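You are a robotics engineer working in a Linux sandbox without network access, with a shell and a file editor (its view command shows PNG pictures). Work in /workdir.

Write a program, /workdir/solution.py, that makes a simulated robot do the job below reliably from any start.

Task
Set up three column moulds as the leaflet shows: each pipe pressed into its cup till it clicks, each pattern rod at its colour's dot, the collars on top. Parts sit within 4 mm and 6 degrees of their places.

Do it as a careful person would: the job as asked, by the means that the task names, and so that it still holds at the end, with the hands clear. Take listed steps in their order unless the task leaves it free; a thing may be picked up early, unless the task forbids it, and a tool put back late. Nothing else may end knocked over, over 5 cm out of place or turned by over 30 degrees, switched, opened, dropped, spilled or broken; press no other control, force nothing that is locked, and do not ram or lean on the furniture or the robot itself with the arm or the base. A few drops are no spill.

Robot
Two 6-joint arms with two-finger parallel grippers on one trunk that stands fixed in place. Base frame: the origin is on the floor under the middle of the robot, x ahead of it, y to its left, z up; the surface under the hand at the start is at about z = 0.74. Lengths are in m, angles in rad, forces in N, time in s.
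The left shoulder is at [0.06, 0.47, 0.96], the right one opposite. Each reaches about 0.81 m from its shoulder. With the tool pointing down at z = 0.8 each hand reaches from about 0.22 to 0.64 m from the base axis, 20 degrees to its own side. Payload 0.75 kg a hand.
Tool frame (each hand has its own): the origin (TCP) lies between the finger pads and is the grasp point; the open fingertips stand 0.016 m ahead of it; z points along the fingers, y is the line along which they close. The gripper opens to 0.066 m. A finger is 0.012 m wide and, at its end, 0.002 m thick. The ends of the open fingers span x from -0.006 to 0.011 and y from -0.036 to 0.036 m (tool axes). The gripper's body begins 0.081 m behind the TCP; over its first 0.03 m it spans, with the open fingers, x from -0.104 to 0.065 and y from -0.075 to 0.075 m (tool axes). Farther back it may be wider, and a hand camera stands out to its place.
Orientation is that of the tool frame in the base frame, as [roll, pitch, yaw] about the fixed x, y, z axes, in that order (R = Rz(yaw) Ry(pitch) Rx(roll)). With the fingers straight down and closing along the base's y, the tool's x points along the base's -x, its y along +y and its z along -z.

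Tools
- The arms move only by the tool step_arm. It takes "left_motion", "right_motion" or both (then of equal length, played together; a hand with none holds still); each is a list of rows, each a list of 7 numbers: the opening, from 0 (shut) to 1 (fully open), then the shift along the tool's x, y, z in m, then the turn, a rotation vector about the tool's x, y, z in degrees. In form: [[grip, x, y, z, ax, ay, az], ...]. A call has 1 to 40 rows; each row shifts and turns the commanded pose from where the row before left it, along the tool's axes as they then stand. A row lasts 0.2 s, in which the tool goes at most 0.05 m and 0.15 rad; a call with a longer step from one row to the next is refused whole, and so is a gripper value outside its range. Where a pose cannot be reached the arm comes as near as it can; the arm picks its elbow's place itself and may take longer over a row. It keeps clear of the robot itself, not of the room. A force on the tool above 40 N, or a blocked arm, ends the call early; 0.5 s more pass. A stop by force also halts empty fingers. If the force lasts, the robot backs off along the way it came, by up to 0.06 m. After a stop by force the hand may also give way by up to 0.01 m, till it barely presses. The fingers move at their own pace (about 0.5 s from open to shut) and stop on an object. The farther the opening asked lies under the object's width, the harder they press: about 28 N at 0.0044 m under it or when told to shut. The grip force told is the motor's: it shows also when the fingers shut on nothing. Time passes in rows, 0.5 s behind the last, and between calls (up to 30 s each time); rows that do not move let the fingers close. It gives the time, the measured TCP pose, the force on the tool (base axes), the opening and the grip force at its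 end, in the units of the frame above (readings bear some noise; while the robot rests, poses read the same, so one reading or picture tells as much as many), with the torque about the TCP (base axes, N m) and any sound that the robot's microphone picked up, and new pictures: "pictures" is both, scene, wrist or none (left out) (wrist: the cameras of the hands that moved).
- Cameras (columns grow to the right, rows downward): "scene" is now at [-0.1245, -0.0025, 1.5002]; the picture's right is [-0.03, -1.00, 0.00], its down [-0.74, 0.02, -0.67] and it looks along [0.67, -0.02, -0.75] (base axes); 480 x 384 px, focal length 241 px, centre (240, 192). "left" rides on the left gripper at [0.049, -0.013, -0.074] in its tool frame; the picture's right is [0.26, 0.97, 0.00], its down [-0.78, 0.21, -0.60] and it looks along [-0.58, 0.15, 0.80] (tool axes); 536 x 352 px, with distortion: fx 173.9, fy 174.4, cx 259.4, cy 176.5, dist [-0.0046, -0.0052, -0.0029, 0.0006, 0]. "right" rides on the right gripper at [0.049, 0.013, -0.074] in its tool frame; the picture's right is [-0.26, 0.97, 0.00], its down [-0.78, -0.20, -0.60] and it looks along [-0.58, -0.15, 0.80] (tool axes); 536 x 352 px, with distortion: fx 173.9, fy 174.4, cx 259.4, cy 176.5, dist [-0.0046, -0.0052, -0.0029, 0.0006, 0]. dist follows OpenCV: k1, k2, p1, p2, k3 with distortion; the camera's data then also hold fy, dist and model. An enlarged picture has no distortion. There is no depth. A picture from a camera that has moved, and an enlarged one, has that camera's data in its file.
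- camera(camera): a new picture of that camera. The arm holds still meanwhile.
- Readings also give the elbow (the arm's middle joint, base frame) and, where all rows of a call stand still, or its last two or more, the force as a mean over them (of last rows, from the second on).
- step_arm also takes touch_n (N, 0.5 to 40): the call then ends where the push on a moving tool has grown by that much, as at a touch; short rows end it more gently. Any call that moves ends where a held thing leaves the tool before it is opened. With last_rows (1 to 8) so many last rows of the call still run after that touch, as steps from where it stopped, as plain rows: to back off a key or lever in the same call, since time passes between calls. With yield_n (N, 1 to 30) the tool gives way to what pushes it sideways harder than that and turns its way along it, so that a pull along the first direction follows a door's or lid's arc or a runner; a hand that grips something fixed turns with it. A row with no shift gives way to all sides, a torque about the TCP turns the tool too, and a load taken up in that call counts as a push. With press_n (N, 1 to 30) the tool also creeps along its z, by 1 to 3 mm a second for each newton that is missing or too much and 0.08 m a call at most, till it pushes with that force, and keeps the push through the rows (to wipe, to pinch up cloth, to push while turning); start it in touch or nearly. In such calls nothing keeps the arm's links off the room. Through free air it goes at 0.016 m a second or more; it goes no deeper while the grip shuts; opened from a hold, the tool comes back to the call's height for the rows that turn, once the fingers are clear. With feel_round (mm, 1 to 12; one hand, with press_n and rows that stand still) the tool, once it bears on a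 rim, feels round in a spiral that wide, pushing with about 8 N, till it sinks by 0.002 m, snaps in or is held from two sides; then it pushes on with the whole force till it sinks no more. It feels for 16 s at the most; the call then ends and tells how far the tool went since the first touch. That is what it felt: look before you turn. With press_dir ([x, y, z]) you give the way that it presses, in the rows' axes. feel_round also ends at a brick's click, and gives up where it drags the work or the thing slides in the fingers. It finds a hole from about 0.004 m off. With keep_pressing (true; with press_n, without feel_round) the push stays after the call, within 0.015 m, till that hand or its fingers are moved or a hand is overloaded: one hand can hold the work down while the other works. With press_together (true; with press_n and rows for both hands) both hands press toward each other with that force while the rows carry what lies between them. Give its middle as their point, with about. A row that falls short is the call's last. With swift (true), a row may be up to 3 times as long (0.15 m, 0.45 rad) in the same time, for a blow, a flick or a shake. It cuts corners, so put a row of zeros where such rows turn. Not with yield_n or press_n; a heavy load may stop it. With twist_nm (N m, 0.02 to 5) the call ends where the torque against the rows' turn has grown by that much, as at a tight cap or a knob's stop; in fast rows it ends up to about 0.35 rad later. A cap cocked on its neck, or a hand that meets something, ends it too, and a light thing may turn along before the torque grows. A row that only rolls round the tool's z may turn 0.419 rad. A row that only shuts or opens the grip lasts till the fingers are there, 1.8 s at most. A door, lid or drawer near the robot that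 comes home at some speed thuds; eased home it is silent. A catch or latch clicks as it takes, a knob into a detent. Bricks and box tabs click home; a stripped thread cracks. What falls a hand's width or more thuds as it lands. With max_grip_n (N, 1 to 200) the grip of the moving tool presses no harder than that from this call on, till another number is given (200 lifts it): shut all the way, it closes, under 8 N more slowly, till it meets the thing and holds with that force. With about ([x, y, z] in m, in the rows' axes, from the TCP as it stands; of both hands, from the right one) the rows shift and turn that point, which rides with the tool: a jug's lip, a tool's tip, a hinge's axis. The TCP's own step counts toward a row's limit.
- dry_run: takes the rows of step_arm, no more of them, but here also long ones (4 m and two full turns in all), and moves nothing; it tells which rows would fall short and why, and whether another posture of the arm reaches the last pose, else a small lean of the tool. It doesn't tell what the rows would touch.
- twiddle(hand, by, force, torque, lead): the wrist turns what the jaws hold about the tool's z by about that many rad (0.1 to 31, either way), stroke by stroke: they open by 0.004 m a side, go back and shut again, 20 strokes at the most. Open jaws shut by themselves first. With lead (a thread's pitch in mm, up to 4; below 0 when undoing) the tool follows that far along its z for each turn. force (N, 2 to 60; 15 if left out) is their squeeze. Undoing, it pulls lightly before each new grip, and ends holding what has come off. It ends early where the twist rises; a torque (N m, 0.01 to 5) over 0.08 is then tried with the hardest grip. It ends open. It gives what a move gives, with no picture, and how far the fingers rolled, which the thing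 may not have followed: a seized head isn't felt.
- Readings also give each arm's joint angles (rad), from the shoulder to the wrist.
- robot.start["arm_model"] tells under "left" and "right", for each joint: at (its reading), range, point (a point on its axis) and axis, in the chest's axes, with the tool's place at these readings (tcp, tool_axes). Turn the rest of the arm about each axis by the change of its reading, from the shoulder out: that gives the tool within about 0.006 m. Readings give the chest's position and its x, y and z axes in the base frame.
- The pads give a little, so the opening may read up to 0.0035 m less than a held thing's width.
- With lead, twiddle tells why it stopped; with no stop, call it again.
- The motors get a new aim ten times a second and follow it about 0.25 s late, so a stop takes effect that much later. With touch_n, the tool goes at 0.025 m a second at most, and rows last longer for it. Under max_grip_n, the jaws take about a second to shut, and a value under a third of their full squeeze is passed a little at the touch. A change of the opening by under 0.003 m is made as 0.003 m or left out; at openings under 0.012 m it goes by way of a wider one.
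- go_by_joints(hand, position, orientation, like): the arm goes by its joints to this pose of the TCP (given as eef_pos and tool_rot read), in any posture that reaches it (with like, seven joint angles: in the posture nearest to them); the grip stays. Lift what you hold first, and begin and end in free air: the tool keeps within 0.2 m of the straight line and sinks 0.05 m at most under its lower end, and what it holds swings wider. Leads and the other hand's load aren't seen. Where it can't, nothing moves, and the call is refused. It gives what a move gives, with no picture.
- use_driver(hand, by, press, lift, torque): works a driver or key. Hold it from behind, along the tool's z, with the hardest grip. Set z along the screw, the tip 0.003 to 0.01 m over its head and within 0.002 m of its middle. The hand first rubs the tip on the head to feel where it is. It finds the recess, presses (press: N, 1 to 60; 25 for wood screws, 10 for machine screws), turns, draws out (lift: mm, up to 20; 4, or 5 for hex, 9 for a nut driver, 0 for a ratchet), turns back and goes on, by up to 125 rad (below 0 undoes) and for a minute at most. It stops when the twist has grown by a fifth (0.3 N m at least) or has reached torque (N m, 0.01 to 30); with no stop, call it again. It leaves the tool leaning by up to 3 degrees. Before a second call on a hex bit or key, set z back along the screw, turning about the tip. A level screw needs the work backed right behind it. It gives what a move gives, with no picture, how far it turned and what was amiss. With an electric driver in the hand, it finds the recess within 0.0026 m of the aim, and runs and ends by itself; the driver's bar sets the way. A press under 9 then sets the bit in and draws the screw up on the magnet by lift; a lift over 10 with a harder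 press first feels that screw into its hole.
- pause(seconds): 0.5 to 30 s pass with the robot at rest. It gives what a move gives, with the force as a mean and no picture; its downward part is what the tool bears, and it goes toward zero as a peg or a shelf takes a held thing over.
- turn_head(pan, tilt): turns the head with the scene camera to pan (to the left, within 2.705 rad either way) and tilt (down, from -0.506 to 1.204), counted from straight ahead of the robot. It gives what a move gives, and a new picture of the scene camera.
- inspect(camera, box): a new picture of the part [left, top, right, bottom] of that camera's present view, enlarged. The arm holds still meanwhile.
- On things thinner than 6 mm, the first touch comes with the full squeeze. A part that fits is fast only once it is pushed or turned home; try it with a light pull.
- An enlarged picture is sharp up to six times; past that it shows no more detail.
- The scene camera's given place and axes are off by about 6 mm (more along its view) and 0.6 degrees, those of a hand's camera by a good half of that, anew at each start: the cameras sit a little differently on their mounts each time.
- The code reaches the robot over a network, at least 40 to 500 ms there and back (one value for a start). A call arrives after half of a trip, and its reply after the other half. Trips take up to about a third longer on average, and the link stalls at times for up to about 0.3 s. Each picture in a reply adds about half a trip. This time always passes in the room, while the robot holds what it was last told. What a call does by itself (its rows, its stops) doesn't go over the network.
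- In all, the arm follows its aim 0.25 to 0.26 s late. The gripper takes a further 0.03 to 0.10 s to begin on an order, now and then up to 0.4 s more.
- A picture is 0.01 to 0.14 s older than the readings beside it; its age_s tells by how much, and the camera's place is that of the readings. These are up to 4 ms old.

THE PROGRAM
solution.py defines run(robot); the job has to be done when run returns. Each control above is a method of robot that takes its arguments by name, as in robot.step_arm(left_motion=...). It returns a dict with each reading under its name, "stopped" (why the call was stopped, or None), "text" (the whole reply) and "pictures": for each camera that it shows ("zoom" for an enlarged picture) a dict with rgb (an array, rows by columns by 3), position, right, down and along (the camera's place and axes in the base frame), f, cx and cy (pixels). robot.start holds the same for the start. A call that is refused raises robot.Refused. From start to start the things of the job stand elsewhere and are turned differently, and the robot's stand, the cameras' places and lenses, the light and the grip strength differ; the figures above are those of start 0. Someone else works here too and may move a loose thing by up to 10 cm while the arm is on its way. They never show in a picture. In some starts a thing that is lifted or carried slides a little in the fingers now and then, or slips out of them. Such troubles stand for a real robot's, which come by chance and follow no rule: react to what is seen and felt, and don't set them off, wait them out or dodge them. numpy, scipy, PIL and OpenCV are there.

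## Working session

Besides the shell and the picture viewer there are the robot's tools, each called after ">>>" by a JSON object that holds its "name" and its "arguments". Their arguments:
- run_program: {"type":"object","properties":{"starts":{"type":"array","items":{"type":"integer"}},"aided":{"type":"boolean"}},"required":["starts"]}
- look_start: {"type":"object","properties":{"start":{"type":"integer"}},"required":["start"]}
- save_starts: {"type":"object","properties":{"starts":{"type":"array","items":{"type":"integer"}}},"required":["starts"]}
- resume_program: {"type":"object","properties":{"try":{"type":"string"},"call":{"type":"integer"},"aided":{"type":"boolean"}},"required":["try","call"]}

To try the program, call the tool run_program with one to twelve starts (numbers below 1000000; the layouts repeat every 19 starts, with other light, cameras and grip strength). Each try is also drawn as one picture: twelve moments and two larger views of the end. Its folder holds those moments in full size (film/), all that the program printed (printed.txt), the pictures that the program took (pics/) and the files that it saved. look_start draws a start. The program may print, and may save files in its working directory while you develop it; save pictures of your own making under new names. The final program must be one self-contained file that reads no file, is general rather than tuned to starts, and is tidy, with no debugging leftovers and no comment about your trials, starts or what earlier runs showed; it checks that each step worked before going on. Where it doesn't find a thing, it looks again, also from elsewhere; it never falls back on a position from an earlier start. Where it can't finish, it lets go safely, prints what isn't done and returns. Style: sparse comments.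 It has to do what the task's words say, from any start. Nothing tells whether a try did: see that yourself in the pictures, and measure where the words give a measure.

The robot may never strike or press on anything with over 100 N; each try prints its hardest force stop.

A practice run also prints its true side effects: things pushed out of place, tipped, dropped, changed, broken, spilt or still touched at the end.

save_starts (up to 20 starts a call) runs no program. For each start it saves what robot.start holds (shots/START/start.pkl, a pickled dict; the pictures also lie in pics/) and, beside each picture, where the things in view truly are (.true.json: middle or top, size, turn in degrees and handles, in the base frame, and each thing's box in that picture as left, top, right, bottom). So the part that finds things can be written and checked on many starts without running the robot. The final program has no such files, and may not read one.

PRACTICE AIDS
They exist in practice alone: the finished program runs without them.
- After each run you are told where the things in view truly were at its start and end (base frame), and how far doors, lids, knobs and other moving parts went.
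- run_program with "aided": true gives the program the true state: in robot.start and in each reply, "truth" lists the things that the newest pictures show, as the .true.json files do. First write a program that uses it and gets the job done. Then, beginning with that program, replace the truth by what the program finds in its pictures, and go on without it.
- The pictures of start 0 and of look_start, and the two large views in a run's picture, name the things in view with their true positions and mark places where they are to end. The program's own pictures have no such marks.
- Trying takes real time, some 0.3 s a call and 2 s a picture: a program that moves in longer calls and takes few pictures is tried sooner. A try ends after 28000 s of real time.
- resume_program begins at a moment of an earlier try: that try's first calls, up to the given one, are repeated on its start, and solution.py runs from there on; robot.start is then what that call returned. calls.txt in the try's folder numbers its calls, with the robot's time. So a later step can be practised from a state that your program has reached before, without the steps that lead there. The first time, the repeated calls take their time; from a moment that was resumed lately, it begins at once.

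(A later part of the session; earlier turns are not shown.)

```bash
cd /workdir && wc -l src/*.py && cat src/a_geometry.py src/b_shapes.py src/c_belief.py
```

```text
  156 src/a_geometry.py
  175 src/b_shapes.py
   62 src/c_belief.py
  184 src/d_vision.py
  144 src/e_arm.py
  247 src/f_world.py
  237 src/g_plan.py
  449 src/h_job.py
   75 src/z_dev.py
 1729 total
"""Sets up three column moulds: cups into the board, pipes into the cups, rods by colour, collars on top."""
from collections import Counter
from contextlib import suppress
from functools import lru_cache, partial
from itertools import permutations, product

import cv2
import numpy as np
from numpy.linalg import inv, norm
from scipy.spatial import ConvexHull, cKDTree
from scipy.spatial.transform import Rotation

MM, DEG = 1e-3, np.pi / 180
TABLE, UP = 0.74, np.array([0.0, 0.0, 1.0])


class Setback(Exception):
    """A step did not work out and has to be planned anew."""


# ---------------------------------------------------------------- geometry

def turn(axis, by):
    i, j = (axis + 1) % 3, (axis + 2) % 3
    T = np.zeros(np.shape(by) + (4, 4))
    T[..., axis, axis] = T[..., 3, 3] = 1
    T[..., i, i] = T[..., j, j] = np.cos(by)
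    T[..., j, i] = np.sin(by)
    T[..., i, j] = -np.sin(by)
    return T


def shift(x=0.0, y=0.0, z=0.0):
    T = np.eye(4)
    T[:3, 3] = x, y, z
    return T


def twist(d):
    T = shift(*d[:3])
    T[:3, :3] = Rotation.from_rotvec(d[3:]).as_matrix()
    return T


def untwist(T):
    return np.r_[T[:3, 3], Rotation.from_matrix(T[:3, :3]).as_rotvec()]


def cross(a, b):
    return a[..., [1, 2, 0]] * b[..., [2, 0, 1]] - a[..., [2, 0, 1]] * b[..., [1, 2, 0]]


def adjoint(T):
    A = np.zeros((6, 6))
    A[:3, :3] = A[3:, 3:] = T[:3, :3]
    A[:3, 3:] = cross(T[:3, 3], T[:3, :3].T).T
    return A


def carry(T, points):
    return points @ T[:3, :3].T + T[:3, 3]


def unit(v):
    return v / (norm(v, axis=-1, keepdims=True) + 1e-12)


def angle(a, b):
    return np.arctan2(norm(cross(a, b)), a @ b)


@lru_cache(None)
def circle(count):
    a = (np.arange(count) + 0.5) * 2 * np.pi / count
    return np.c_[np.cos(a), np.sin(a), 0 * a]


class Solid:
    """A convex body, given by its corners."""

    def __init__(self, corners):
        self.corners = np.array(corners, float)
        self.hull = ConvexHull(self.corners)
        self.planes = np.unique(self.hull.equations.round(7), axis=0)

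    def outline(self, eye):
        front = self.hull.equations @ [*eye, 1] > 0
        faces, sides = np.nonzero(front[:, None] & ~front[self.hull.neighbors])
        return [self.corners[np.delete(self.hull.simplices[face], side)] for face, side in zip(faces, sides)]

    def distance(self, points):
        return (self.planes[:, :3] @ points.T + self.planes[:, 3:]).max(0)

    def hides(self, eye, points, margin):
        near = self.planes[:, :3] @ eye[:, None] + self.planes[:, 3:] - margin
        far = self.planes[:, :3] @ points.T + self.planes[:, 3:] - margin
        crossing = near / np.where(near == far, 1e-12, near - far)
        enter = np.where(near > 0, np.where(far > 0, 2, crossing), 0).max(0)
        leave = np.where((near <= 0) & (far > 0), crossing, 1).min(0)
        return enter < leave


def loft(*sections):
    """A solid through rectangles (z, x range, y range) in mm."""
    return Solid([(x * MM, y * MM, z * MM) for z, xs, ys in sections for x in xs for y in ys])


def block(xs, ys, zs):
    return loft(*[(z, xs, ys) for z in zs])


def drum(radius, low, high):
    return Solid(np.vstack([circle(16) * radius * 1.01 + [0, 0, z] for z in (low, high)]))


# ---------------------------------------------------------------- kinematics

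AXES = (2, 1, 1, 2, 1, 2)
OFFSETS = ((0, 0, 0), (0, 0, 0), (0.0596, 0, 0.3), (0, 0, 0.3), (0, 0, 0), (0, 0, 0))
UPPER_ARM, FOREARM, HAND = np.hypot(0.0596, 0.3), 0.3, 0.2
KINK = np.arctan2(0.0596, 0.3)
LOW = np.array([-2.0, -1.5, 0.375, -2.9, 0.25, -2.95])
HIGH = np.array([2.0, 1.19, 2.75, 2.9, 2.1, 2.95])


def links(q):
    """The frames of the six joints and the tool, seen from the shoulder."""
    frames = [np.eye(4)]
    for axis, offset, by in zip(AXES, OFFSETS, q):
        frames.append(frames[-1] @ shift(*offset) @ turn(axis, by))
    return np.array(frames[1:] + [frames[-1] @ shift(z=HAND)])


def joint_motions(frames, point):
    """What each joint does to a point that rides with the tool: 6 x 6, shift over turn."""
    axes = frames[np.arange(6), :3, AXES]
    return np.vstack([cross(axes, point - frames[:6, :3, 3]).T, axes.T])


def solve_joints(T):
    """Joint angles, elbow up, for tool poses seen from the shoulder; out of reach the elbow is past its limit."""
    wrist = T[..., :3, 3] - HAND * T[..., :3, 2]
    out, up = np.hypot(wrist[..., 0], wrist[..., 1]), wrist[..., 2]
    bend = np.arccos(np.clip((out ** 2 + up ** 2 - UPPER_ARM ** 2 - FOREARM ** 2) / (2 * UPPER_ARM * FOREARM), -1, 0.985))
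    pan = np.arctan2(wrist[..., 1], wrist[..., 0])
    lean = np.arctan2(out, up) - np.arctan2(FOREARM * np.sin(bend), UPPER_ARM + FOREARM * np.cos(bend))
    M = turn(1, -lean - bend) @ turn(2, -pan) @ T
    return np.stack([pan, lean - KINK, bend + KINK, np.arctan2(M[..., 1, 2], M[..., 0, 2]),
                     np.arccos(np.clip(M[..., 2, 2], -1, 1)), np.arctan2(M[..., 2, 1], -M[..., 2, 0])], -1)


def weight_torques(frames):
    elbow, wrist, tool = frames[2, :3, 3], frames[3, :3, 3], frames[6]
    masses = ((0.55 * elbow, 0.8, 2), (0.55 * wrist + 0.45 * elbow, 0.75, 3),
              (wrist + 0.09 * tool[:3, 2] - 0.012 * tool[:3, 0], 0.75, 6))
    return sum(-9.81 * mass * joint_motions(frames, at)[2] * (np.arange(6) < joints) for at, mass, joints in masses)
# ---------------------------------------------------------------- shapes

TINTS = {"dark": (-.58, -.58, -.58), "white": (.4, .5, .77), "teal": (-.81, .5, .31), "wood": (.71, 0, -.71),
         "red": (.81, -.41, -.41), "blue": (-.62, -.15, .77), "yellow": (.5, .3, -.81)}
COLOURS = ("red", "blue", "yellow")
BOARD_HALF, BOARD_TOP = np.array([53, 135]) * MM, 18.5 * MM
SLOTS = np.array([(8, 88), (8, 0), (8, -88)]) * MM
DOTS = np.array([(-39, 88), (-39, 0), (-39, -88)]) * MM


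def curve(points, tangents, inside, tint, main=True):
    """Rows of point, tangent, a point on the tinted side, tint, whether it is a sure edge, and the worth of a reversed one."""
    rows = np.empty((len(points), 14))
    rows[:, :3], rows[:, 3:6], rows[:, 6:] = points, tangents, (*inside, *TINTS[tint], main, 0)
    return rows


@lru_cache(None)
def ring(radius, centre, count, tint, main=True, inside=None):
    e = circle(count)
    return curve(radius * e + centre, e[:, [1, 0, 2]] * [-1, 1, 0], centre if inside is None else inside, tint, main)


def segment(a, b, count, inside, tint, main=True):
    a, b = np.array(a), np.array(b)
    return curve(a + np.outer((np.arange(count) + 0.5) / max(count, 1), b - a), unit(b - a), inside, tint, main)


def flanks(eye, radius, low, high, count, tint, main=True):
    away = np.hypot(*eye[:2])
    if away <= radius:
        return []
    angles = np.arctan2(eye[1], eye[0]) + np.array([1, -1]) * np.arccos(radius / away)
    return [segment((x, y, low), (x, y, high), count, (0, 0, (low + high) / 2), tint, main)
            for x, y in zip(radius * np.cos(angles), radius * np.sin(angles))]


def dome(eye, radius, z, count, tint):
    centre = z * UP
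    sight = unit(centre - eye)
    along = unit(UP - sight * sight[2])
    across, a = cross(sight, along), ((np.arange(count) + 0.5) / count - 0.5)[:, None] * np.pi
    return curve(centre + radius * (np.cos(a) * along + np.sin(a) * across), np.cos(a) * across - np.sin(a) * along, centre, tint)


def cylinder(eye, radius, low, high, count, tint):
    curves = flanks(eye, radius, low, high, max(2, int(count * (high - low) / (6.3 * radius))), tint)
    front = circle(count) @ eye > radius
    for z, open_to_view in ((low, eye[2] < low), (high, eye[2] > high)):
        curves.append(ring(radius, (0, 0, z), count, tint, inside=(0, 0, (low + high) / 2))[front != open_to_view])
    return curves


def cup_edges(eye):
    lip = ring(26.7 * MM, (0, 0, 21.8 * MM), 56, "dark")[(circle(56) @ eye > 26 * MM + 0.12 * eye[2]) & (eye[2] > 0.04)]
    return cylinder(eye, 28.9 * MM, 0, 21.8 * MM, 64, "dark") + [lip]


def pipe_edges(eye):
    outline, bores = np.vstack(cylinder(eye, 25 * MM, 0, 0.1, 56, "white")), []
    # in the hand's shadow the white wall may be darker than what lies behind it
    outline[:, 13] = 0.6
    for z, open_to_view in ((0, eye[2] < 0), (0.1, eye[2] > 0.1)):
        if open_to_view:
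            outline[outline[:, 2] == z, 13] = 0
            bores.append(ring(22 * MM, (0, 0, z), 40, "dark", False))
    return [outline] + bores


def collar_edges(eye):
    drums = cylinder(eye, 29 * MM, 9.8 * MM, 28 * MM, 64, "teal"), cylinder(eye, 21.3 * MM, 0.8 * MM, 9.8 * MM, 48, "teal")
    outline = [rows[~other.hides(eye, 2 * rows[:, :3] - eye, 0)] for rows, other in zip(map(np.vstack, drums), COLLAR.solids)]
    near, far = (9 * MM, 0) if eye[2] > 0 else (0, 9 * MM)
    hole = ring(9.8 * MM, (0, 0, near), 32, "teal") * np.where(np.isin(range(14), (9, 10, 11)), -1, 1)
    far_end, funnel = [norm(eye[:2] + (hole[:, :2] - eye[:2]) * (z - eye[2]) / (near - eye[2]), axis=1) for z in (far, 28 * MM)]
    return outline + [hole[(far_end < 9.8 * MM) & (funnel < 26 * MM)]]


def rod_edges(eye, colour):
    shaft = np.vstack([np.zeros((0, 14))] + flanks(eye, 1.9 * MM, 25 * MM, 108 * MM, 10, "white", False))
    shaft[:, 13] = 1
    knob = cylinder(eye, 6.8 * MM, 115 * MM, 133.3 * MM, 28, colour)[:-1] + [dome(eye, 7 * MM, 133.3 * MM, 16, colour)]
    return cylinder(eye, 20.9 * MM, 0, 3.8 * MM, 48, colour) + [shaft] + knob


def board_edges(eye, colours):
    curves = [ring(8.9 * MM, (*dot, BOARD_TOP), 24, colour) for dot, colour in zip(DOTS, colours)]
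    corners = BOARD_HALF * [(1, 1), (-1, 1), (-1, -1), (1, -1)]
    for a, b in zip(corners, np.roll(corners, 1, 0)):
        middle, count = (a + b) / 2, int(norm(a - b) / 0.004)
        facing = (eye[:2] - middle) @ unit(middle) / norm(eye - [*middle, 0])
        if facing > 0.25:
            curves.append(segment((*a, 0), (*b, 0), count // 2, (0, 0, BOARD_TOP), "wood"))
            curves.append(segment((*a, BOARD_TOP), (*b, BOARD_TOP), count // 2, (0, 0, BOARD_TOP), "white", False))
        else:
            curves.append(segment((*a, BOARD_TOP), (*b, BOARD_TOP), count if facing < 0 else 0, (0, 0, BOARD_TOP), "wood"))
    return curves


def finger_edges(eye, opening):
    rows = []
    for side, solid in FINGERS[:2]:
        move = np.array([0, side * (opening - FULL_OPENING) / 2, 0])
        rows += [segment(a + move, b + move, int(norm(a - b) / 0.0015), solid.corners.mean(0) + move, "dark")
                 for a, b in solid.outline(eye - move)]
    return [part[part[:, 2] > -0.022] for part in rows]


def skin(radius, low, high):
    rings = [circle(int(radius / 0.002) + 3) * radius + [0, 0, z] for z in np.linspace(low, high, int((high - low) / 0.012) + 2)]
    return np.vstack(rings + [(0, 0, low), (0, 0, high)])


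class Shape:
    """What a kind of thing looks like, the room it takes, and the ways it can rest on the table or lean on something."""

    def __init__(self, name, tint, edges, solids, points, rests=(), leans=(), sections=()):
        self.name, self.tint, self.edges, self.solids, self.points = name, tint, edges, solids, points
        self.rests, self.leans, self.sections = rests, list(leans), sections
        self.middle = (points.min(0) + points.max(0)) / 2
        self.size = np.ptp(points, axis=0).max() / 2
        self.end_over_end = shift(z=2 * self.middle[2]) @ turn(1, np.pi)

    def width(self, z):
        return next(2 * radius for radius, _, high in self.sections if z < high)


def round_shape(name, tint, edges, sections, rests, steepest):
    sections = np.array(sections) * MM
    points = np.vstack([skin(max(radius, 7 * MM), low, high) for radius, low, high in sections])

    def on_table(pitch, step):
        T = turn(1, pitch * DEG) @ shift(z=-sections[:, 2].max() / 2)
        low = min(T[2, 2] * z + T[2, 3] - radius * abs(T[2, 0]) for radius, *ends in sections for z in ends)
        return [shift(z=TABLE - low) @ turn(2, a * DEG) @ T for a in np.arange(0, 360, step / max(abs(T[2, 0]), 0.01))]

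    return Shape(name, tint, edges, [drum(*section) for section in sections], points, [on_table(pitch, 12) for pitch in rests],
                 sum([on_table(pitch, 15) for pitch in range(15, steepest + 1, 15)], []), sections)


def board_shape(colours=()):
    top = np.array(list(product(np.linspace(-1, 1, 10), np.linspace(-1, 1, 24), [1]))) * [*BOARD_HALF, BOARD_TOP]
    return Shape("board", "wood", lambda eye: board_edges(eye, colours), [Solid(np.vstack([top, top * [1, 1, 0]]))], top,
                 [[shift(z=TABLE) @ turn(2, a * DEG) for a in range(-24, 25, 4)]])


CUP = round_shape("cup", "dark", cup_edges, [(29, 0, 22)], [0, 90, 180], 90)
PIPE = round_shape("pipe", "white", pipe_edges, [(25, 0, 100)], [0, 90], 75)
COLLAR = round_shape("collar", "teal", collar_edges, [(21.5, 0, 10), (29, 10, 28)], [0, 90, 180], 165)
RODS = [round_shape("rod", colour, lambda eye, colour=colour: rod_edges(eye, colour),
                    [(21, 0, 4), (2, 4, 115), (7, 115, 140)], [0, 96], 120) for colour in COLOURS]

RECESS_SHADOW = drum(34 * MM, 10 * MM, 25 * MM)

FULL_OPENING = 0.066
FINGER = [((16, (-1.8, 8), (33, 35)), (-40, (-21.6, 19), (38.3, 60))),
          ((-40, (-21.6, 19), (38.3, 60)), (-48, (-24, 25), (39, 64)), (-58, (-25, 28), (40, 62)), (-75, (-18, 21), (41, 58)))]
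FINGERS = [(side, loft(*[(z, xs, side * np.array(ys)) for z, xs, ys in piece])) for piece in FINGER for side in (1, -1)]
HAND_BODY = [block((-35, 28), (-75, 75), (-106, -75)), block((20, 66), (-22, 22), (-96, -72)),
             block((-114, -35), (-22, 22), (-140, -92)), block((-37, 28), (-30, 30), (-215, -106))]
HAND_CORNERS = np.vstack([solid.corners for solid in HAND_BODY])
LINK_BODIES = [(3, block((-40, 40), (-40, 40), (-100, 30))), (2, block((-30, 30), (-30, 30), (-30, 200))),
               (1, loft((0, (-40, 40), (-40, 40)), (300, (-30, 90), (-35, 35))))]
PLATFORM_FRONT, PLATFORM_TOP = 0.18, 0.836
PLATFORM = Solid(list(product((0, PLATFORM_FRONT), (-0.56, 0.56), (TABLE, PLATFORM_TOP))))
PLATFORM_EDGE = np.linspace((PLATFORM_FRONT, -0.56, PLATFORM_TOP), (PLATFORM_FRONT, 0.56, PLATFORM_TOP), 120)


def finger_solids(tool, opening):
    return [(solid, tool @ shift(y=side * (opening - FULL_OPENING) / 2)) for side, solid in FINGERS]


def arm_solids(frames, opening):
    return (finger_solids(frames[6], opening) + [(solid, frames[6]) for solid in HAND_BODY]
            + [(solid, frames[joint]) for joint, solid in LINK_BODIES])
# ---------------------------------------------------------------- one Kalman filter over all poses

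def spread(millimetres, degrees, about=np.eye(4)):
    """Covariance of a twist whose errors are independent in the frame `about`."""
    A = adjoint(about) * np.r_[np.ones(3) * millimetres * MM, np.ones(3) * degrees * DEG]
    return A @ A.T


class Belief:
    def __init__(self):
        self.cov = np.zeros((0, 0))
        self.owners = []

    def claim(self, owner, cov):
        index = slice(len(self.cov), len(self.cov) + len(cov))
        self.cov = np.pad(self.cov, (0, len(cov)))
        self.cov[index, index] = cov
        self.owners.append(owner)
        return index

    def transform(self, index, rows):
        self.cov[index] = rows @ self.cov
        self.cov[:, index] = self.cov @ rows.T

    def update(self, J, information, pull):
        gain = self.cov @ J.T @ inv(np.eye(len(J)) + information @ J @ self.cov @ J.T)
        self.cov -= gain @ information @ J @ self.cov
        self.cov = (self.cov + self.cov.T) / 2
        change = gain @ pull
        for owner in self.owners:
            owner.correct(change[owner.index])


class Frame:
    """An uncertain pose, relative to a parent frame or to the base."""

    def __init__(self, belief, parent, local, cov):
        self.belief, self.parent, self.local = belief, parent, local
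        self.index = belief.claim(self, cov)

    @property
    def pose(self):
        return self.parent.pose @ self.local if self.parent else self.local

    def correct(self, change):
        self.local = self.local @ twist(change)

    def jacobian(self):
        J = self.parent.jacobian() if self.parent else np.zeros((6, len(self.belief.cov)))
        J[:, self.index] += adjoint(self.pose)
        return J

    def jacobian_from(self, other):
        return adjoint(inv(self.pose)) @ (self.jacobian() - (other.jacobian() if other else 0))

    def loosen(self, cov):
        self.belief.cov[self.index, self.index] += cov

    def put(self, parent, local, cov):
        self.parent, self.local = parent, local
        self.belief.cov[self.index] = self.belief.cov[:, self.index] = 0
        self.loosen(cov)
```

```bash
cd /workdir && cat src/d_vision.py src/f_world.py
```

```text
# ---------------------------------------------------------------- pictures

def colour_mask(rgb, tint):
    """Pixels of a tint, in a picture scaled so that the table is (1, 1, 1)."""
    r, g, b = np.moveaxis(rgb, -1, 0)
    top, bottom = rgb.max(-1), rgb.min(-1)
    return {"dark": lambda: top < 0.55, "white": lambda: (bottom > 0.85) & (bottom > 0.8 * top) & (top > 1.05),
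            "teal": lambda: (r < 0.7 * g) & (b < 1.1 * g) & (b > 0.6 * g), "wood": lambda: (b < 0.72 * r) & (g > 0.68 * r) & (r > 0.8),
            "red": lambda: np.maximum(g, b) < 0.6 * r, "blue": lambda: (r < 0.65 * b) & (g < 0.85 * b),
            "yellow": lambda: (b < 0.45 * r) & (g > 0.65 * r), "table": lambda: (bottom > 0.82 * top) & (bottom > 0.5) & (top < 1.3)}[tint]()


def sample(image, uv, method=cv2.INTER_NEAREST):
    values = cv2.remap(image, uv.reshape(len(uv), -1, 2).astype(np.float32, copy=False), None, method)
    return values.reshape(uv.shape[:-1] + image.shape[2:])


def stitch(pictures):
    """One picture from enlarged parts of the same view."""
    f = pictures[0]["f"]
    corners = np.vstack([(np.array([(0, 0), p["rgb"].shape[1::-1]]) - [p["cx"], p["cy"]]) * f / p["f"] for p in pictures])
    low, size = corners.min(0), np.ptp(corners, axis=0).astype(int)
    rgb = np.zeros((size[1], size[0], 3), np.uint8)
    for p in pictures:
        move = (0.5 - np.array([p["cx"], p["cy"]])) * f / p["f"] - low - 0.5
        cv2.warpAffine(p["rgb"], np.c_[np.eye(2) * f / p["f"], move], tuple(size), rgb, cv2.INTER_CUBIC, cv2.BORDER_TRANSPARENT)
    return {"rgb": rgb, "f": f, "cx": -low[0], "cy": -low[1]}


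class View:
    def __init__(self, picture, camera):
        self.rgb, self.camera = picture["rgb"].astype(np.float32), camera
        self.size = np.array(self.rgb.shape[1::-1])
        self.focal = np.array([picture["f"], picture.get("fy", picture["f"])])
        self.centre = np.array([picture["cx"], picture["cy"]]) - 0.5
        self.dist = picture.get("dist")
        self.slopes = {}

    def pixels(self, points):
        x = points[..., :2] / np.maximum(points[..., 2:], 1e-3)
        if self.dist is not None:
            k1, k2, p1, p2 = self.dist[:4]
            r2 = np.minimum(x * x @ [[1], [1]], 4)
            x = x * (1 + k1 * r2 + k2 * r2 * r2 + x @ [[2 * p2], [2 * p1]]) + r2 * [p2, p1]
        return x * self.focal + self.centre

    def project(self, points):
        return self.pixels(carry(inv(self.camera.pose), points))

    def holds(self, uv):
        return ((uv >= 4) & (uv <= self.size - 5)).all(-1)

    def hidden(self, points, solids, margin=1.5 * MM):
        eye, hidden = self.camera.pose[:3, 3], np.zeros(len(points), bool)
        for solid, T in solids:
            back = inv(T)
            hidden |= solid.hides(carry(back, eye), carry(back, points), margin)
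        return hidden

    def match(self, uv, edges, blur):
        """How well the picture's slopes agree with the edges, for many placings uv of them."""
        if blur not in self.slopes:
            soft = cv2.GaussianBlur(self.rgb, (0, 0), blur) * blur / 8
            self.slopes[blur] = cv2.Sobel(soft, -1, 1, 0), cv2.Sobel(soft, -1, 0, 1)
        fall = sum(np.einsum("pec,ec->pe", sample(slope, uv), (-edges.tint * normal[:, None]).astype(np.float32))
                   for slope, normal in zip(self.slopes[blur], edges.normal.T))
        return 1.3 * (1 - 7 / (7 + np.maximum(fall, -edges.reverse * fall))).mean(1)

    def nearest_edges(self, edges, reach):
        """Offset along each normal to the best edge near by, and its contrast."""
        steps = np.arange(-reach - 1, reach + 1.1, 0.5)
        across = edges.normal[:, ::-1] * [1, -1]
        line = edges.uv + steps[:, None, None] * edges.normal
        profile = sum(sample(self.rgb, line + k * across, cv2.INTER_CUBIC) for k in (-1, 0, 1)) / 3
        fall = np.einsum("sec,ec->se", profile[:-2] - profile[2:], edges.tint)
        fall = np.maximum(fall, -edges.reverse * fall)
        steps, before, here, after = steps[2:-2], fall[:-2], fall[1:-1], fall[2:]
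        peaks = np.where((here >= before) & (here > after), here, 0)
        best = (peaks * np.exp(-0.5 * (steps[:, None] / (reach + 0.5)) ** 2)).argmax(0), np.arange(len(edges.uv))
        bend = np.minimum(before - 2 * here + after, -1e-6)[best]
        return steps[best[0]] + np.clip(0.25 * (before - after)[best] / bend, -0.5, 0.5), peaks[best]


class Edges:
    """The edges that a shape at a pose would show in a view."""

    def __init__(self, view, shape, pose, solids=None):
        self.relative = T = inv(view.camera.pose) @ pose
        eye = inv(T)[:3, 3]
        rows = np.vstack(shape.edges(eye))
        self.whole = rows[:, 12].sum()
        if solids is not None:
            rows = rows[view.holds(view.pixels(carry(T, rows[:, :3]))) & ~view.hidden(carry(pose, rows[:, :3]), solids)]
        self.points, self.inside, self.tint, self.main = rows[:, :3], rows[:, 6:9], rows[:, 9:12], rows[:, 12] > 0
        self.reverse = rows[:, 13].astype(np.float32) * (solids is not None)
        outward = unit(cross(self.points - eye, rows[:, 3:6]))
        outward *= np.sign(((self.points - self.inside) * outward).sum(1))[:, None]
        seen, flat = carry(T, self.points), outward @ T[:2, :3].T
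        self.uv, self.normal = view.pixels(seen), unit(flat)
        self.scale = view.focal[0] / (np.maximum(seen[:, 2], 1e-3) * (norm(flat, axis=1) + 1e-9))
        self.motion = self.scale[:, None] * np.c_[outward, cross(self.points, outward)]

    def placings(self, view, twists, amounts):
        """The edges' pixels, to first order, for each row of amounts of the twists."""
        steps = twists[:, None, :3] + cross(twists[:, None, 3:], self.points)
        flow = (view.pixels(carry(self.relative, self.points + 1e-3 * steps)) - self.uv) * 1e3
        basis = np.vstack([flow.reshape(len(twists), -1), self.uv.ravel()]).astype(np.float32)
        return (np.c_[amounts, np.ones(len(amounts))].astype(np.float32) @ basis).reshape(len(amounts), -1, 2)


class Fit:
    """A shape fitted to a view, starting from a pose with the covariance `cov`."""

    def __init__(self, view, shape, pose, cov, solids):
        self.quality = self.share = 0
        edges = Edges(view, shape, pose, solids)
        if edges.main.sum() < 12:
            return
        change = self.coarse(view, edges, cov)
        for reach in (4, 3, 2, 2):
            edges = Edges(view, shape, pose @ twist(change), solids)
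            if edges.main.sum() < 12:
                return
            offset, contrast = view.nearest_edges(edges, reach)
            wanted, miss = offset + edges.motion @ change, offset
            for width in (1, 0.6, 0.4):
                weight = np.clip(contrast / 5 - 0.6, 0, 1) / (1 + (miss / (width * reach * 0.7)) ** 2) ** 2 / 0.5 ** 2
                self.information, self.pull = (edges.motion.T * weight) @ edges.motion, (edges.motion.T * weight) @ wanted
                change = cov @ np.linalg.solve(np.eye(6) + self.information @ cov, self.pull)
                miss = wanted - edges.motion @ change
        found = (contrast > 4) & (np.abs(miss) < np.clip(0.6 * MM * edges.scale, 0.8, 1.5))
        self.quality, self.share = found[edges.main].mean(), edges.main.sum() / edges.whole
        self.pose, self.change, self.edges, self.found, self.miss = pose @ twist(change), change, edges, found, miss
        self.temper(view, shape)
        scaled = np.linalg.solve(np.eye(6) + self.information @ cov, self.pull)
        self.surprise = np.sqrt(max(scaled @ cov @ scaled, 0))

    @staticmethod
    def coarse(view, edges, cov):
        values, vectors = np.linalg.eigh(cov)
        root = vectors * np.sqrt(np.maximum(values, 0))
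        _, sizes, modes = np.linalg.svd(edges.motion @ root / np.sqrt(len(edges.uv)), full_matrices=False)
        blur = 1.5 if sizes[0] < 5 else 3
        counts = np.minimum(np.round(3 * sizes[:3] / blur), (12, 10, 4)).astype(int)
        grid = np.array(list(product(*[np.linspace(-3, 3, 2 * n + 1) if n else [0] for n in counts])))
        twists = modes[:3] @ root.T
        score = view.match(edges.placings(view, twists, grid), edges, blur)
        return grid[np.argmax(score - 0.012 * (grid ** 2).sum(1))] @ twists

    def temper(self, view, shape):
        """Allow for errors that do not average out along the edges."""
        sight = inv(self.pose) @ view.camera.pose[:, 3] - [*shape.middle, 1]
        distance = norm(sight)
        error = 0.1 * MM + 0.1 * distance / view.focal[0]
        floor = spread(error / MM, error / shape.size / DEG, shift(*shape.middle))
        floor[:3, :3] += np.outer(sight[:3], sight[:3]) * (error / shape.size) ** 2
        damping = inv(np.eye(6) + self.information @ floor)
        self.information, self.pull = damping @ self.information, damping @ self.pull


def candidates(view, shape, poses, mask, region, count=16):
    """The places on the table where the picture looks most like the shape in one of the poses."""
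    step, side, found = 5 * MM, 20 if view.camera.pose[2, 3] > TABLE + 0.6 else 10, []
    tile = step * (np.array(list(product(range(side), range(side), [0]))) - [(side - 1) / 2, (side - 1) / 2, 0])
    for x, y in product(*[np.arange(low, high, side * step) + side * step / 2 for low, high in region]):
        if sample(mask, view.project(tile * (1 + 12 / side) + [x, y, TABLE + 0.01])).sum() < 3:
            continue
        for pose in shift(x, y) @ np.array(poses):
            edges = Edges(view, shape, pose)
            probes = np.flatnonzero(edges.main)[::5]
            if len(probes) < 3:
                continue
            uv = edges.placings(view, np.c_[pose[:3, :3], np.zeros((3, 3))], tile)
            rim, band = uv[:, probes], (edges.normal * edges.scale[:, None] * 3.5 * MM)[probes].astype(np.float32)
            likely = (sample(mask, rim - band) > sample(mask, rim + band)).mean(1) > 0.3
            if likely.any():
                score = view.match(uv[likely], edges, 1.5 if np.median(edges.scale) * step < 3 else 3)
                found.append((score.max(), shift(*tile[likely][score.argmax()]) @ pose))
    chosen = []
    for score, pose in sorted(found, key=lambda entry: -entry[0]):
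        if score > 0.3 and len(chosen) < count and all(
                norm(carry(pose - other, shape.middle)) > 0.025 or pose[:3, 2] @ other[:3, 2] < 0.8 for other in chosen):
            chosen.append(pose)
    return chosen
# ---------------------------------------------------------------- the things on the table

WORKSPACE = ((0.2, 0.84), (-0.76, 0.58))


def lying_spread(shape, pose, millimetres, degrees):
    """Covariance of a thing that rests on the table."""
    about = inv(pose) @ shift(*carry(pose, shape.middle))
    return spread((millimetres, millimetres, 0.15), (0.1, 0.1, degrees), about)


class Thing(Frame):
    def __init__(self, belief, shape):
        super().__init__(belief, None, np.eye(4), np.zeros((6, 6)))
        self.shape, self.slot = shape, None
        self.known = self.hunted = self.clicked = False
        self.moves = self.doubts = self.fittings = 0

    @property
    def middle(self):
        return carry(self.pose, self.shape.middle)

    def solids(self):
        return [(solid, self.pose) for solid in self.shape.solids]

    def lay(self, pose, cov):
        self.known, self.slot, self.doubts = True, None, 0
        self.put(None, pose, cov)

    def turn_over(self):
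        self.local, self.slot = self.local @ self.shape.end_over_end, None
        self.belief.transform(self.index, adjoint(self.shape.end_over_end) @ np.eye(len(self.belief.cov))[self.index])

    def lose(self):
        self.known, self.hunted, self.slot = False, False, None
        self.put(None, self.pose, 0)


class World:
    def __init__(self, robot):
        self.robot, self.belief = robot, Belief()
        self.head = Frame(self.belief, None, camera_pose(robot.start["pictures"]["scene"]), np.zeros((6, 6)))
        self.eye = Frame(self.belief, self.head, np.eye(4), spread((4, 4, 7), 0.4))
        self.arms = [Arm(robot, self.belief, name) for name in ("left", "right")]
        self.board = Thing(self.belief, board_shape())
        self.dots, self.clutter, self.ghosts = (), np.zeros((0, 3)), []
        self.parts = [Thing(self.belief, shape) for shape in RODS + 3 * [COLLAR] + 3 * [CUP] + 3 * [PIPE]]

    def things(self, but=()):
        return [thing for thing in [self.board] + self.parts if thing.known and thing not in but]

    def missing(self):
        return [thing for thing in [self.board] + self.parts if not thing.known]

    def seated(self, slot, name):
        return next((thing for thing in self.things() if thing.slot == slot and thing.shape.name == name), None)

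    def seat(self, slot, shape):
        return self.board.pose @ shift(*SLOTS[slot], PARTS[shape.name].seat)

    def slot_under(self, shape, pose):
        """The slot on whose axis a part stands, if any."""
        off = norm(SLOTS - carry(inv(self.board.pose) @ pose, shape.middle)[:2], axis=1)
        return int(off.argmin()) if self.board.known and off.min() < 0.012 and pose[2, 2] > 0.9 else None

    def sockets(self, slot, shape):
        """The things that a part in a slot sits in or on."""
        return [] if slot is None else [self.board] + [t for t in self.things() if t.slot == slot and t.shape.name != shape.name]

    def has_room(self, shape, pose, overlap, but=()):
        points = np.vstack([carry(pose, shape.points), carry(pose, shape.middle)])
        return all(solid.distance(carry(inv(T), points)).min() > -overlap for thing in self.things(but) for solid, T in thing.solids())

    def screens(self, view, but=()):
        """The solids that can hide something in a view."""
        solids = [(PLATFORM, np.eye(4))] + [solid for thing in self.things(but) for solid in thing.solids()]
        for arm in self.arms:
            own = view.camera is arm.camera
            solids += finger_solids(arm.pose, arm.opening) if own else arm.solids()
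        return solids

    def fit_shape(self, view, shape, pose, cov, but=()):
        screens = self.screens(view, but)
        if shape is CUP and self.board.known:
            screens += [(RECESS_SHADOW, self.board.pose @ shift(*slot)) for slot in SLOTS]
        return Fit(view, shape, pose, cov, screens)

    def fit_to(self, view, thing, slack=0):
        J = thing.jacobian_from(view.camera)
        return self.fit_shape(view, thing.shape, thing.pose, J @ self.belief.cov @ J.T + slack, [thing])

    def track(self, view, thing):
        """Corrects the estimate by a thing's edges. True: seen, False: not there, None: can't tell."""
        for again in (False, True):
            fit = self.fit_to(view, thing)
            if fit.share < 0.2 or np.median(fit.edges.scale) * thing.shape.size < 7:
                return None
            if fit.quality < 0.55 or fit.surprise > 5 or fit.share < 0.45 and (fit.quality < 0.7 or fit.surprise > 3.5):
                return False if fit.share > 0.5 else None
            before = self.belief.cov.copy()
            self.belief.update(thing.jacobian_from(view.camera), fit.information, fit.pull)
            if again or norm(fit.change[3:5]) < 1.5 * DEG:
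                return True
            self.belief.cov = before

    def follow_shift(self, view, thing, slacks):
        """Tracks a thing that may have shifted; a wider slack has to explain the picture clearly better."""
        best = -np.inf, slacks[0]
        for rank, slack in enumerate(slacks):
            fit = self.fit_to(view, thing, slack)
            if fit.share > 0.2 and (rank == 0 or fit.quality > 0.7):
                score = fit.quality - 0.1 * rank - 0.05 * max(fit.surprise - 2.5, 0)
                best = (score, slack) if score > best[0] else best
            if best[0] > 0.9 - 0.1 * rank:
                break
        thing.loosen(best[1])
        return self.track(view, thing)

    def check_mount(self, view, arm):
        shape = Shape("fingers", "dark", lambda eye: finger_edges(eye, arm.opening), [],
                      np.array([(0, -0.033, 0), (0, 0.033, 0.016)]))
        J = adjoint(inv(arm.pose)) @ (arm.jacobian() - arm.camera.jacobian())
        fit = Fit(view, shape, arm.pose, J @ self.belief.cov @ J.T, [])
        if fit.quality > 0.7:
            self.belief.update(J, fit.information, fit.pull)
        return fit.quality > 0.7

    def table_scaled(self, view):
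        spots = np.array(list(product(np.arange(0.28, 0.66, 0.01), np.arange(-0.5, 0.3, 0.01), [TABLE])))
        uv = view.project(spots)
        colours = sample(view.rgb, uv)[view.holds(uv) & ~view.hidden(spots, self.screens(view))]
        return cv2.blur(view.rgb, (3, 3)) / (np.median(colours, axis=0) if len(colours) else 100)

    def search(self, view, share=0.4):
        """Looks for all that is not known, first at rest on the table, then however it may have fallen."""
        rgb = self.table_scaled(view)
        for fallen in (False, True):
            for thing in self.missing():
                shape, found = thing.shape, []
                quality = 0.85 if not fallen else 0.78 if shape.tint == "white" else 0.68
                mask = self.unexplained(view, rgb, shape)
                for pose, cov in self.guesses(view, mask, shape, fallen and shape.leans):
                    J = adjoint(inv(pose)) @ view.camera.jacobian()
                    fit = self.fit_shape(view, shape, pose, J @ self.belief.cov @ J.T + cov)
                    if fit.share > share and fit.quality > quality and self.is_credible(view, mask, shape, fit):
                        sockets = self.sockets(self.slot_under(shape, fit.pose), shape)
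                        score = fit.quality + 0.2 * fit.share - 0.02 * fit.surprise + 0.07 * abs(fit.pose[2, 2])
                        found += [(score, pose) for pose in self.with_room(view, shape, fit.pose, 0.02, sockets)]
                if found:
                    thing.lay(*self.placed(shape, max(found, key=lambda entry: entry[0])[1]))
                    thing.known = bool(self.track(view, thing))
                if self.board.known and not self.dots:
                    self.read_dots(view, rgb)

    def unexplained(self, view, rgb, shape):
        """Pixels of a shape's tint that do not belong to known things of that shape."""
        mask = colour_mask(rgb, shape.tint).astype(np.float32)
        for other in self.things():
            uv = view.project(carry(other.pose, shape.points))
            if other.shape is shape and view.holds(uv).any():
                cv2.fillConvexPoly(mask, cv2.convexHull(uv.astype(np.int32)), 0)
        return mask

    def with_room(self, view, shape, pose, farthest, but=()):
        """Yields the pose, brought just so much nearer along the line of sight that it has room, if there is one."""
        sight = unit(view.camera.pose[:3, 3] - carry(pose, shape.middle))
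        for by in np.arange(0, farthest, 0.004):
            if self.has_room(shape, shift(*sight * by) @ pose, 5 * MM, but):
                yield shift(*sight * by) @ pose
                return

    def guesses(self, view, mask, shape, fallen):
        # a cup's outline is the same either way up, so it counts as upright till it is seen from close by
        rests = shape.rests[:1] if shape is CUP else shape.rests
        for spot in candidates(view, shape, sum(rests, shape.leans if fallen else []), mask, WORKSPACE):
            for pose in self.with_room(view, shape, spot, 0.15 if fallen else 0.004):
                yield self.placed(shape, pose)
        for slot in range(3) if self.board.known else ():
            if not self.seated(slot, shape.name):
                yield self.placed(shape, self.seat(slot, shape))

    def placed(self, shape, pose):
        """A pose and its covariance: a thing rests on the table, unless it touches another."""
        if not shape.leans or self.has_room(shape, pose, -8 * MM):
            pose = settled(shape, pose)
            return pose, lying_spread(shape, pose, 3, 4)
        return pose, spread(5, 6, shift(*shape.middle))

    def is_credible(self, view, mask, shape, fit):
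        edges, middle = fit.edges, carry(fit.pose, shape.middle)
        tinted = sample(mask, (edges.uv - edges.normal * edges.scale[:, None] * 2.5 * MM)[edges.main]).mean()
        sight = np.linspace(middle, view.camera.pose[:3, 3], 150)
        return (tinted > (0.6 if shape.tint not in ("white", "wood") else 0.35)
                and cKDTree(self.clutter).query(sight)[0].min() > 0.013
                and self.ghosts_at(middle) < 3)

    def ghosts_at(self, point):
        """How often a thing seemed to lie here and did not."""
        return sum(norm(point - ghost) < 0.012 for ghost in self.ghosts)

    def is_other_way_up(self, view, thing):
        """A collar tells by its outline, a cup by whether its end is evenly shaded or shows wall and floor."""
        if thing.shape is COLLAR:
            same, other = [self.fit_shape(view, COLLAR, pose, spread(3, 2, shift(*COLLAR.middle)), [thing]).quality
                           for pose in (thing.pose, thing.pose @ COLLAR.end_over_end)]
            return other > max(same + 0.1, 0.8)
        facing = unit(carry(inv(thing.pose), view.camera.pose[:3, 3]) - CUP.middle)[2]
        spots = np.vstack([circle(radius + 4) * radius for radius in (7, 13, 18, 23)])
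        points = carry(thing.pose, (spots + 21.8 * (facing > 0) * UP) * MM)
        seen = view.holds(view.project(points)) & ~view.hidden(points, self.screens(view, [thing]))
        if abs(facing) < 0.45 or seen.mean() < 0.8:
            return False
        shade = np.log(sample(cv2.blur(view.rgb.mean(2), (3, 3)), view.project(points[seen])) + 1)
        x, y = spots[seen, :2].T
        terms = np.c_[x ** 0, x, y, x * x, x * y, y * y]
        uneven = np.percentile(np.abs(shade - terms @ np.linalg.lstsq(terms, shade, rcond=None)[0]), 80)
        return uneven < 0.09 if facing > 0 else uneven > 0.14

    def read_dots(self, view, rgb):
        seen = sample(rgb, view.project(carry(self.board.pose, np.c_[DOTS, np.full(3, BOARD_TOP)])))
        self.dots = max(permutations(COLOURS), key=lambda order: (unit(seen) * [TINTS[colour] for colour in order]).sum())
        self.board.shape = board_shape(self.dots)

    def map_clutter(self, view):
        """Whatever else is not bare table: low in front, and a wall that leans back from where the leaflets stand."""
        xs, ys = np.arange(0.26, 0.9, 0.012), np.arange(-0.85, 0.65, 0.012)
        cells = np.array(list(product(xs, ys, [TABLE])))
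        uv, rgb = view.project(cells), self.table_scaled(view)
        seen = view.holds(uv) & ~view.hidden(cells, self.screens(view), 10 * MM)
        bare = sample(colour_mask(rgb, "table").astype(np.float32), uv) > 0
        ahead = (cells[:, 0] > self.board.middle[0] + 0.08) & (np.abs(cells[:, 1] - self.board.middle[1]) < 0.1)
        covered = (seen & ~bare & ahead).reshape(len(xs), -1)
        foot = np.median(xs[covered.argmax(0)][covered.any(0)]) if covered.any() else xs[-1]
        taken = (seen & ~bare).reshape(len(xs), -1).astype(np.uint8)
        taken = cv2.morphologyEx(taken, cv2.MORPH_OPEN, np.ones((2, 2), np.uint8)) > 0
        low = cells[(taken & (xs < foot + 0.03)[:, None]).ravel()] + [0, 0, 0.03]
        behind = taken & ((xs > foot) & (xs < foot + 0.13))[:, None]
        wall = np.c_[xs[behind.argmax(0)] - 0.012, ys, np.full(len(ys), TABLE)][behind.sum(0) > 2]
        self.clutter = np.vstack([low] + [wall + [0.45 * z, 0, z] for z in np.arange(0, 0.29, 0.02)])


def settled(shape, pose):
    """The pose at rest on the table that is nearest to an estimate."""
    rest = min((poses[0] for poses in shape.rests), key=lambda T: abs(T[2, 2] - pose[2, 2]))
    axis = 2 if abs(rest[2, 2]) < 0.7 else 0
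    rest = turn(2, np.arctan2(pose[1, axis], pose[0, axis]) - np.arctan2(rest[1, axis], rest[0, axis])) @ rest
    return shift(*carry(pose - rest, shape.middle)[:2]) @ rest
```

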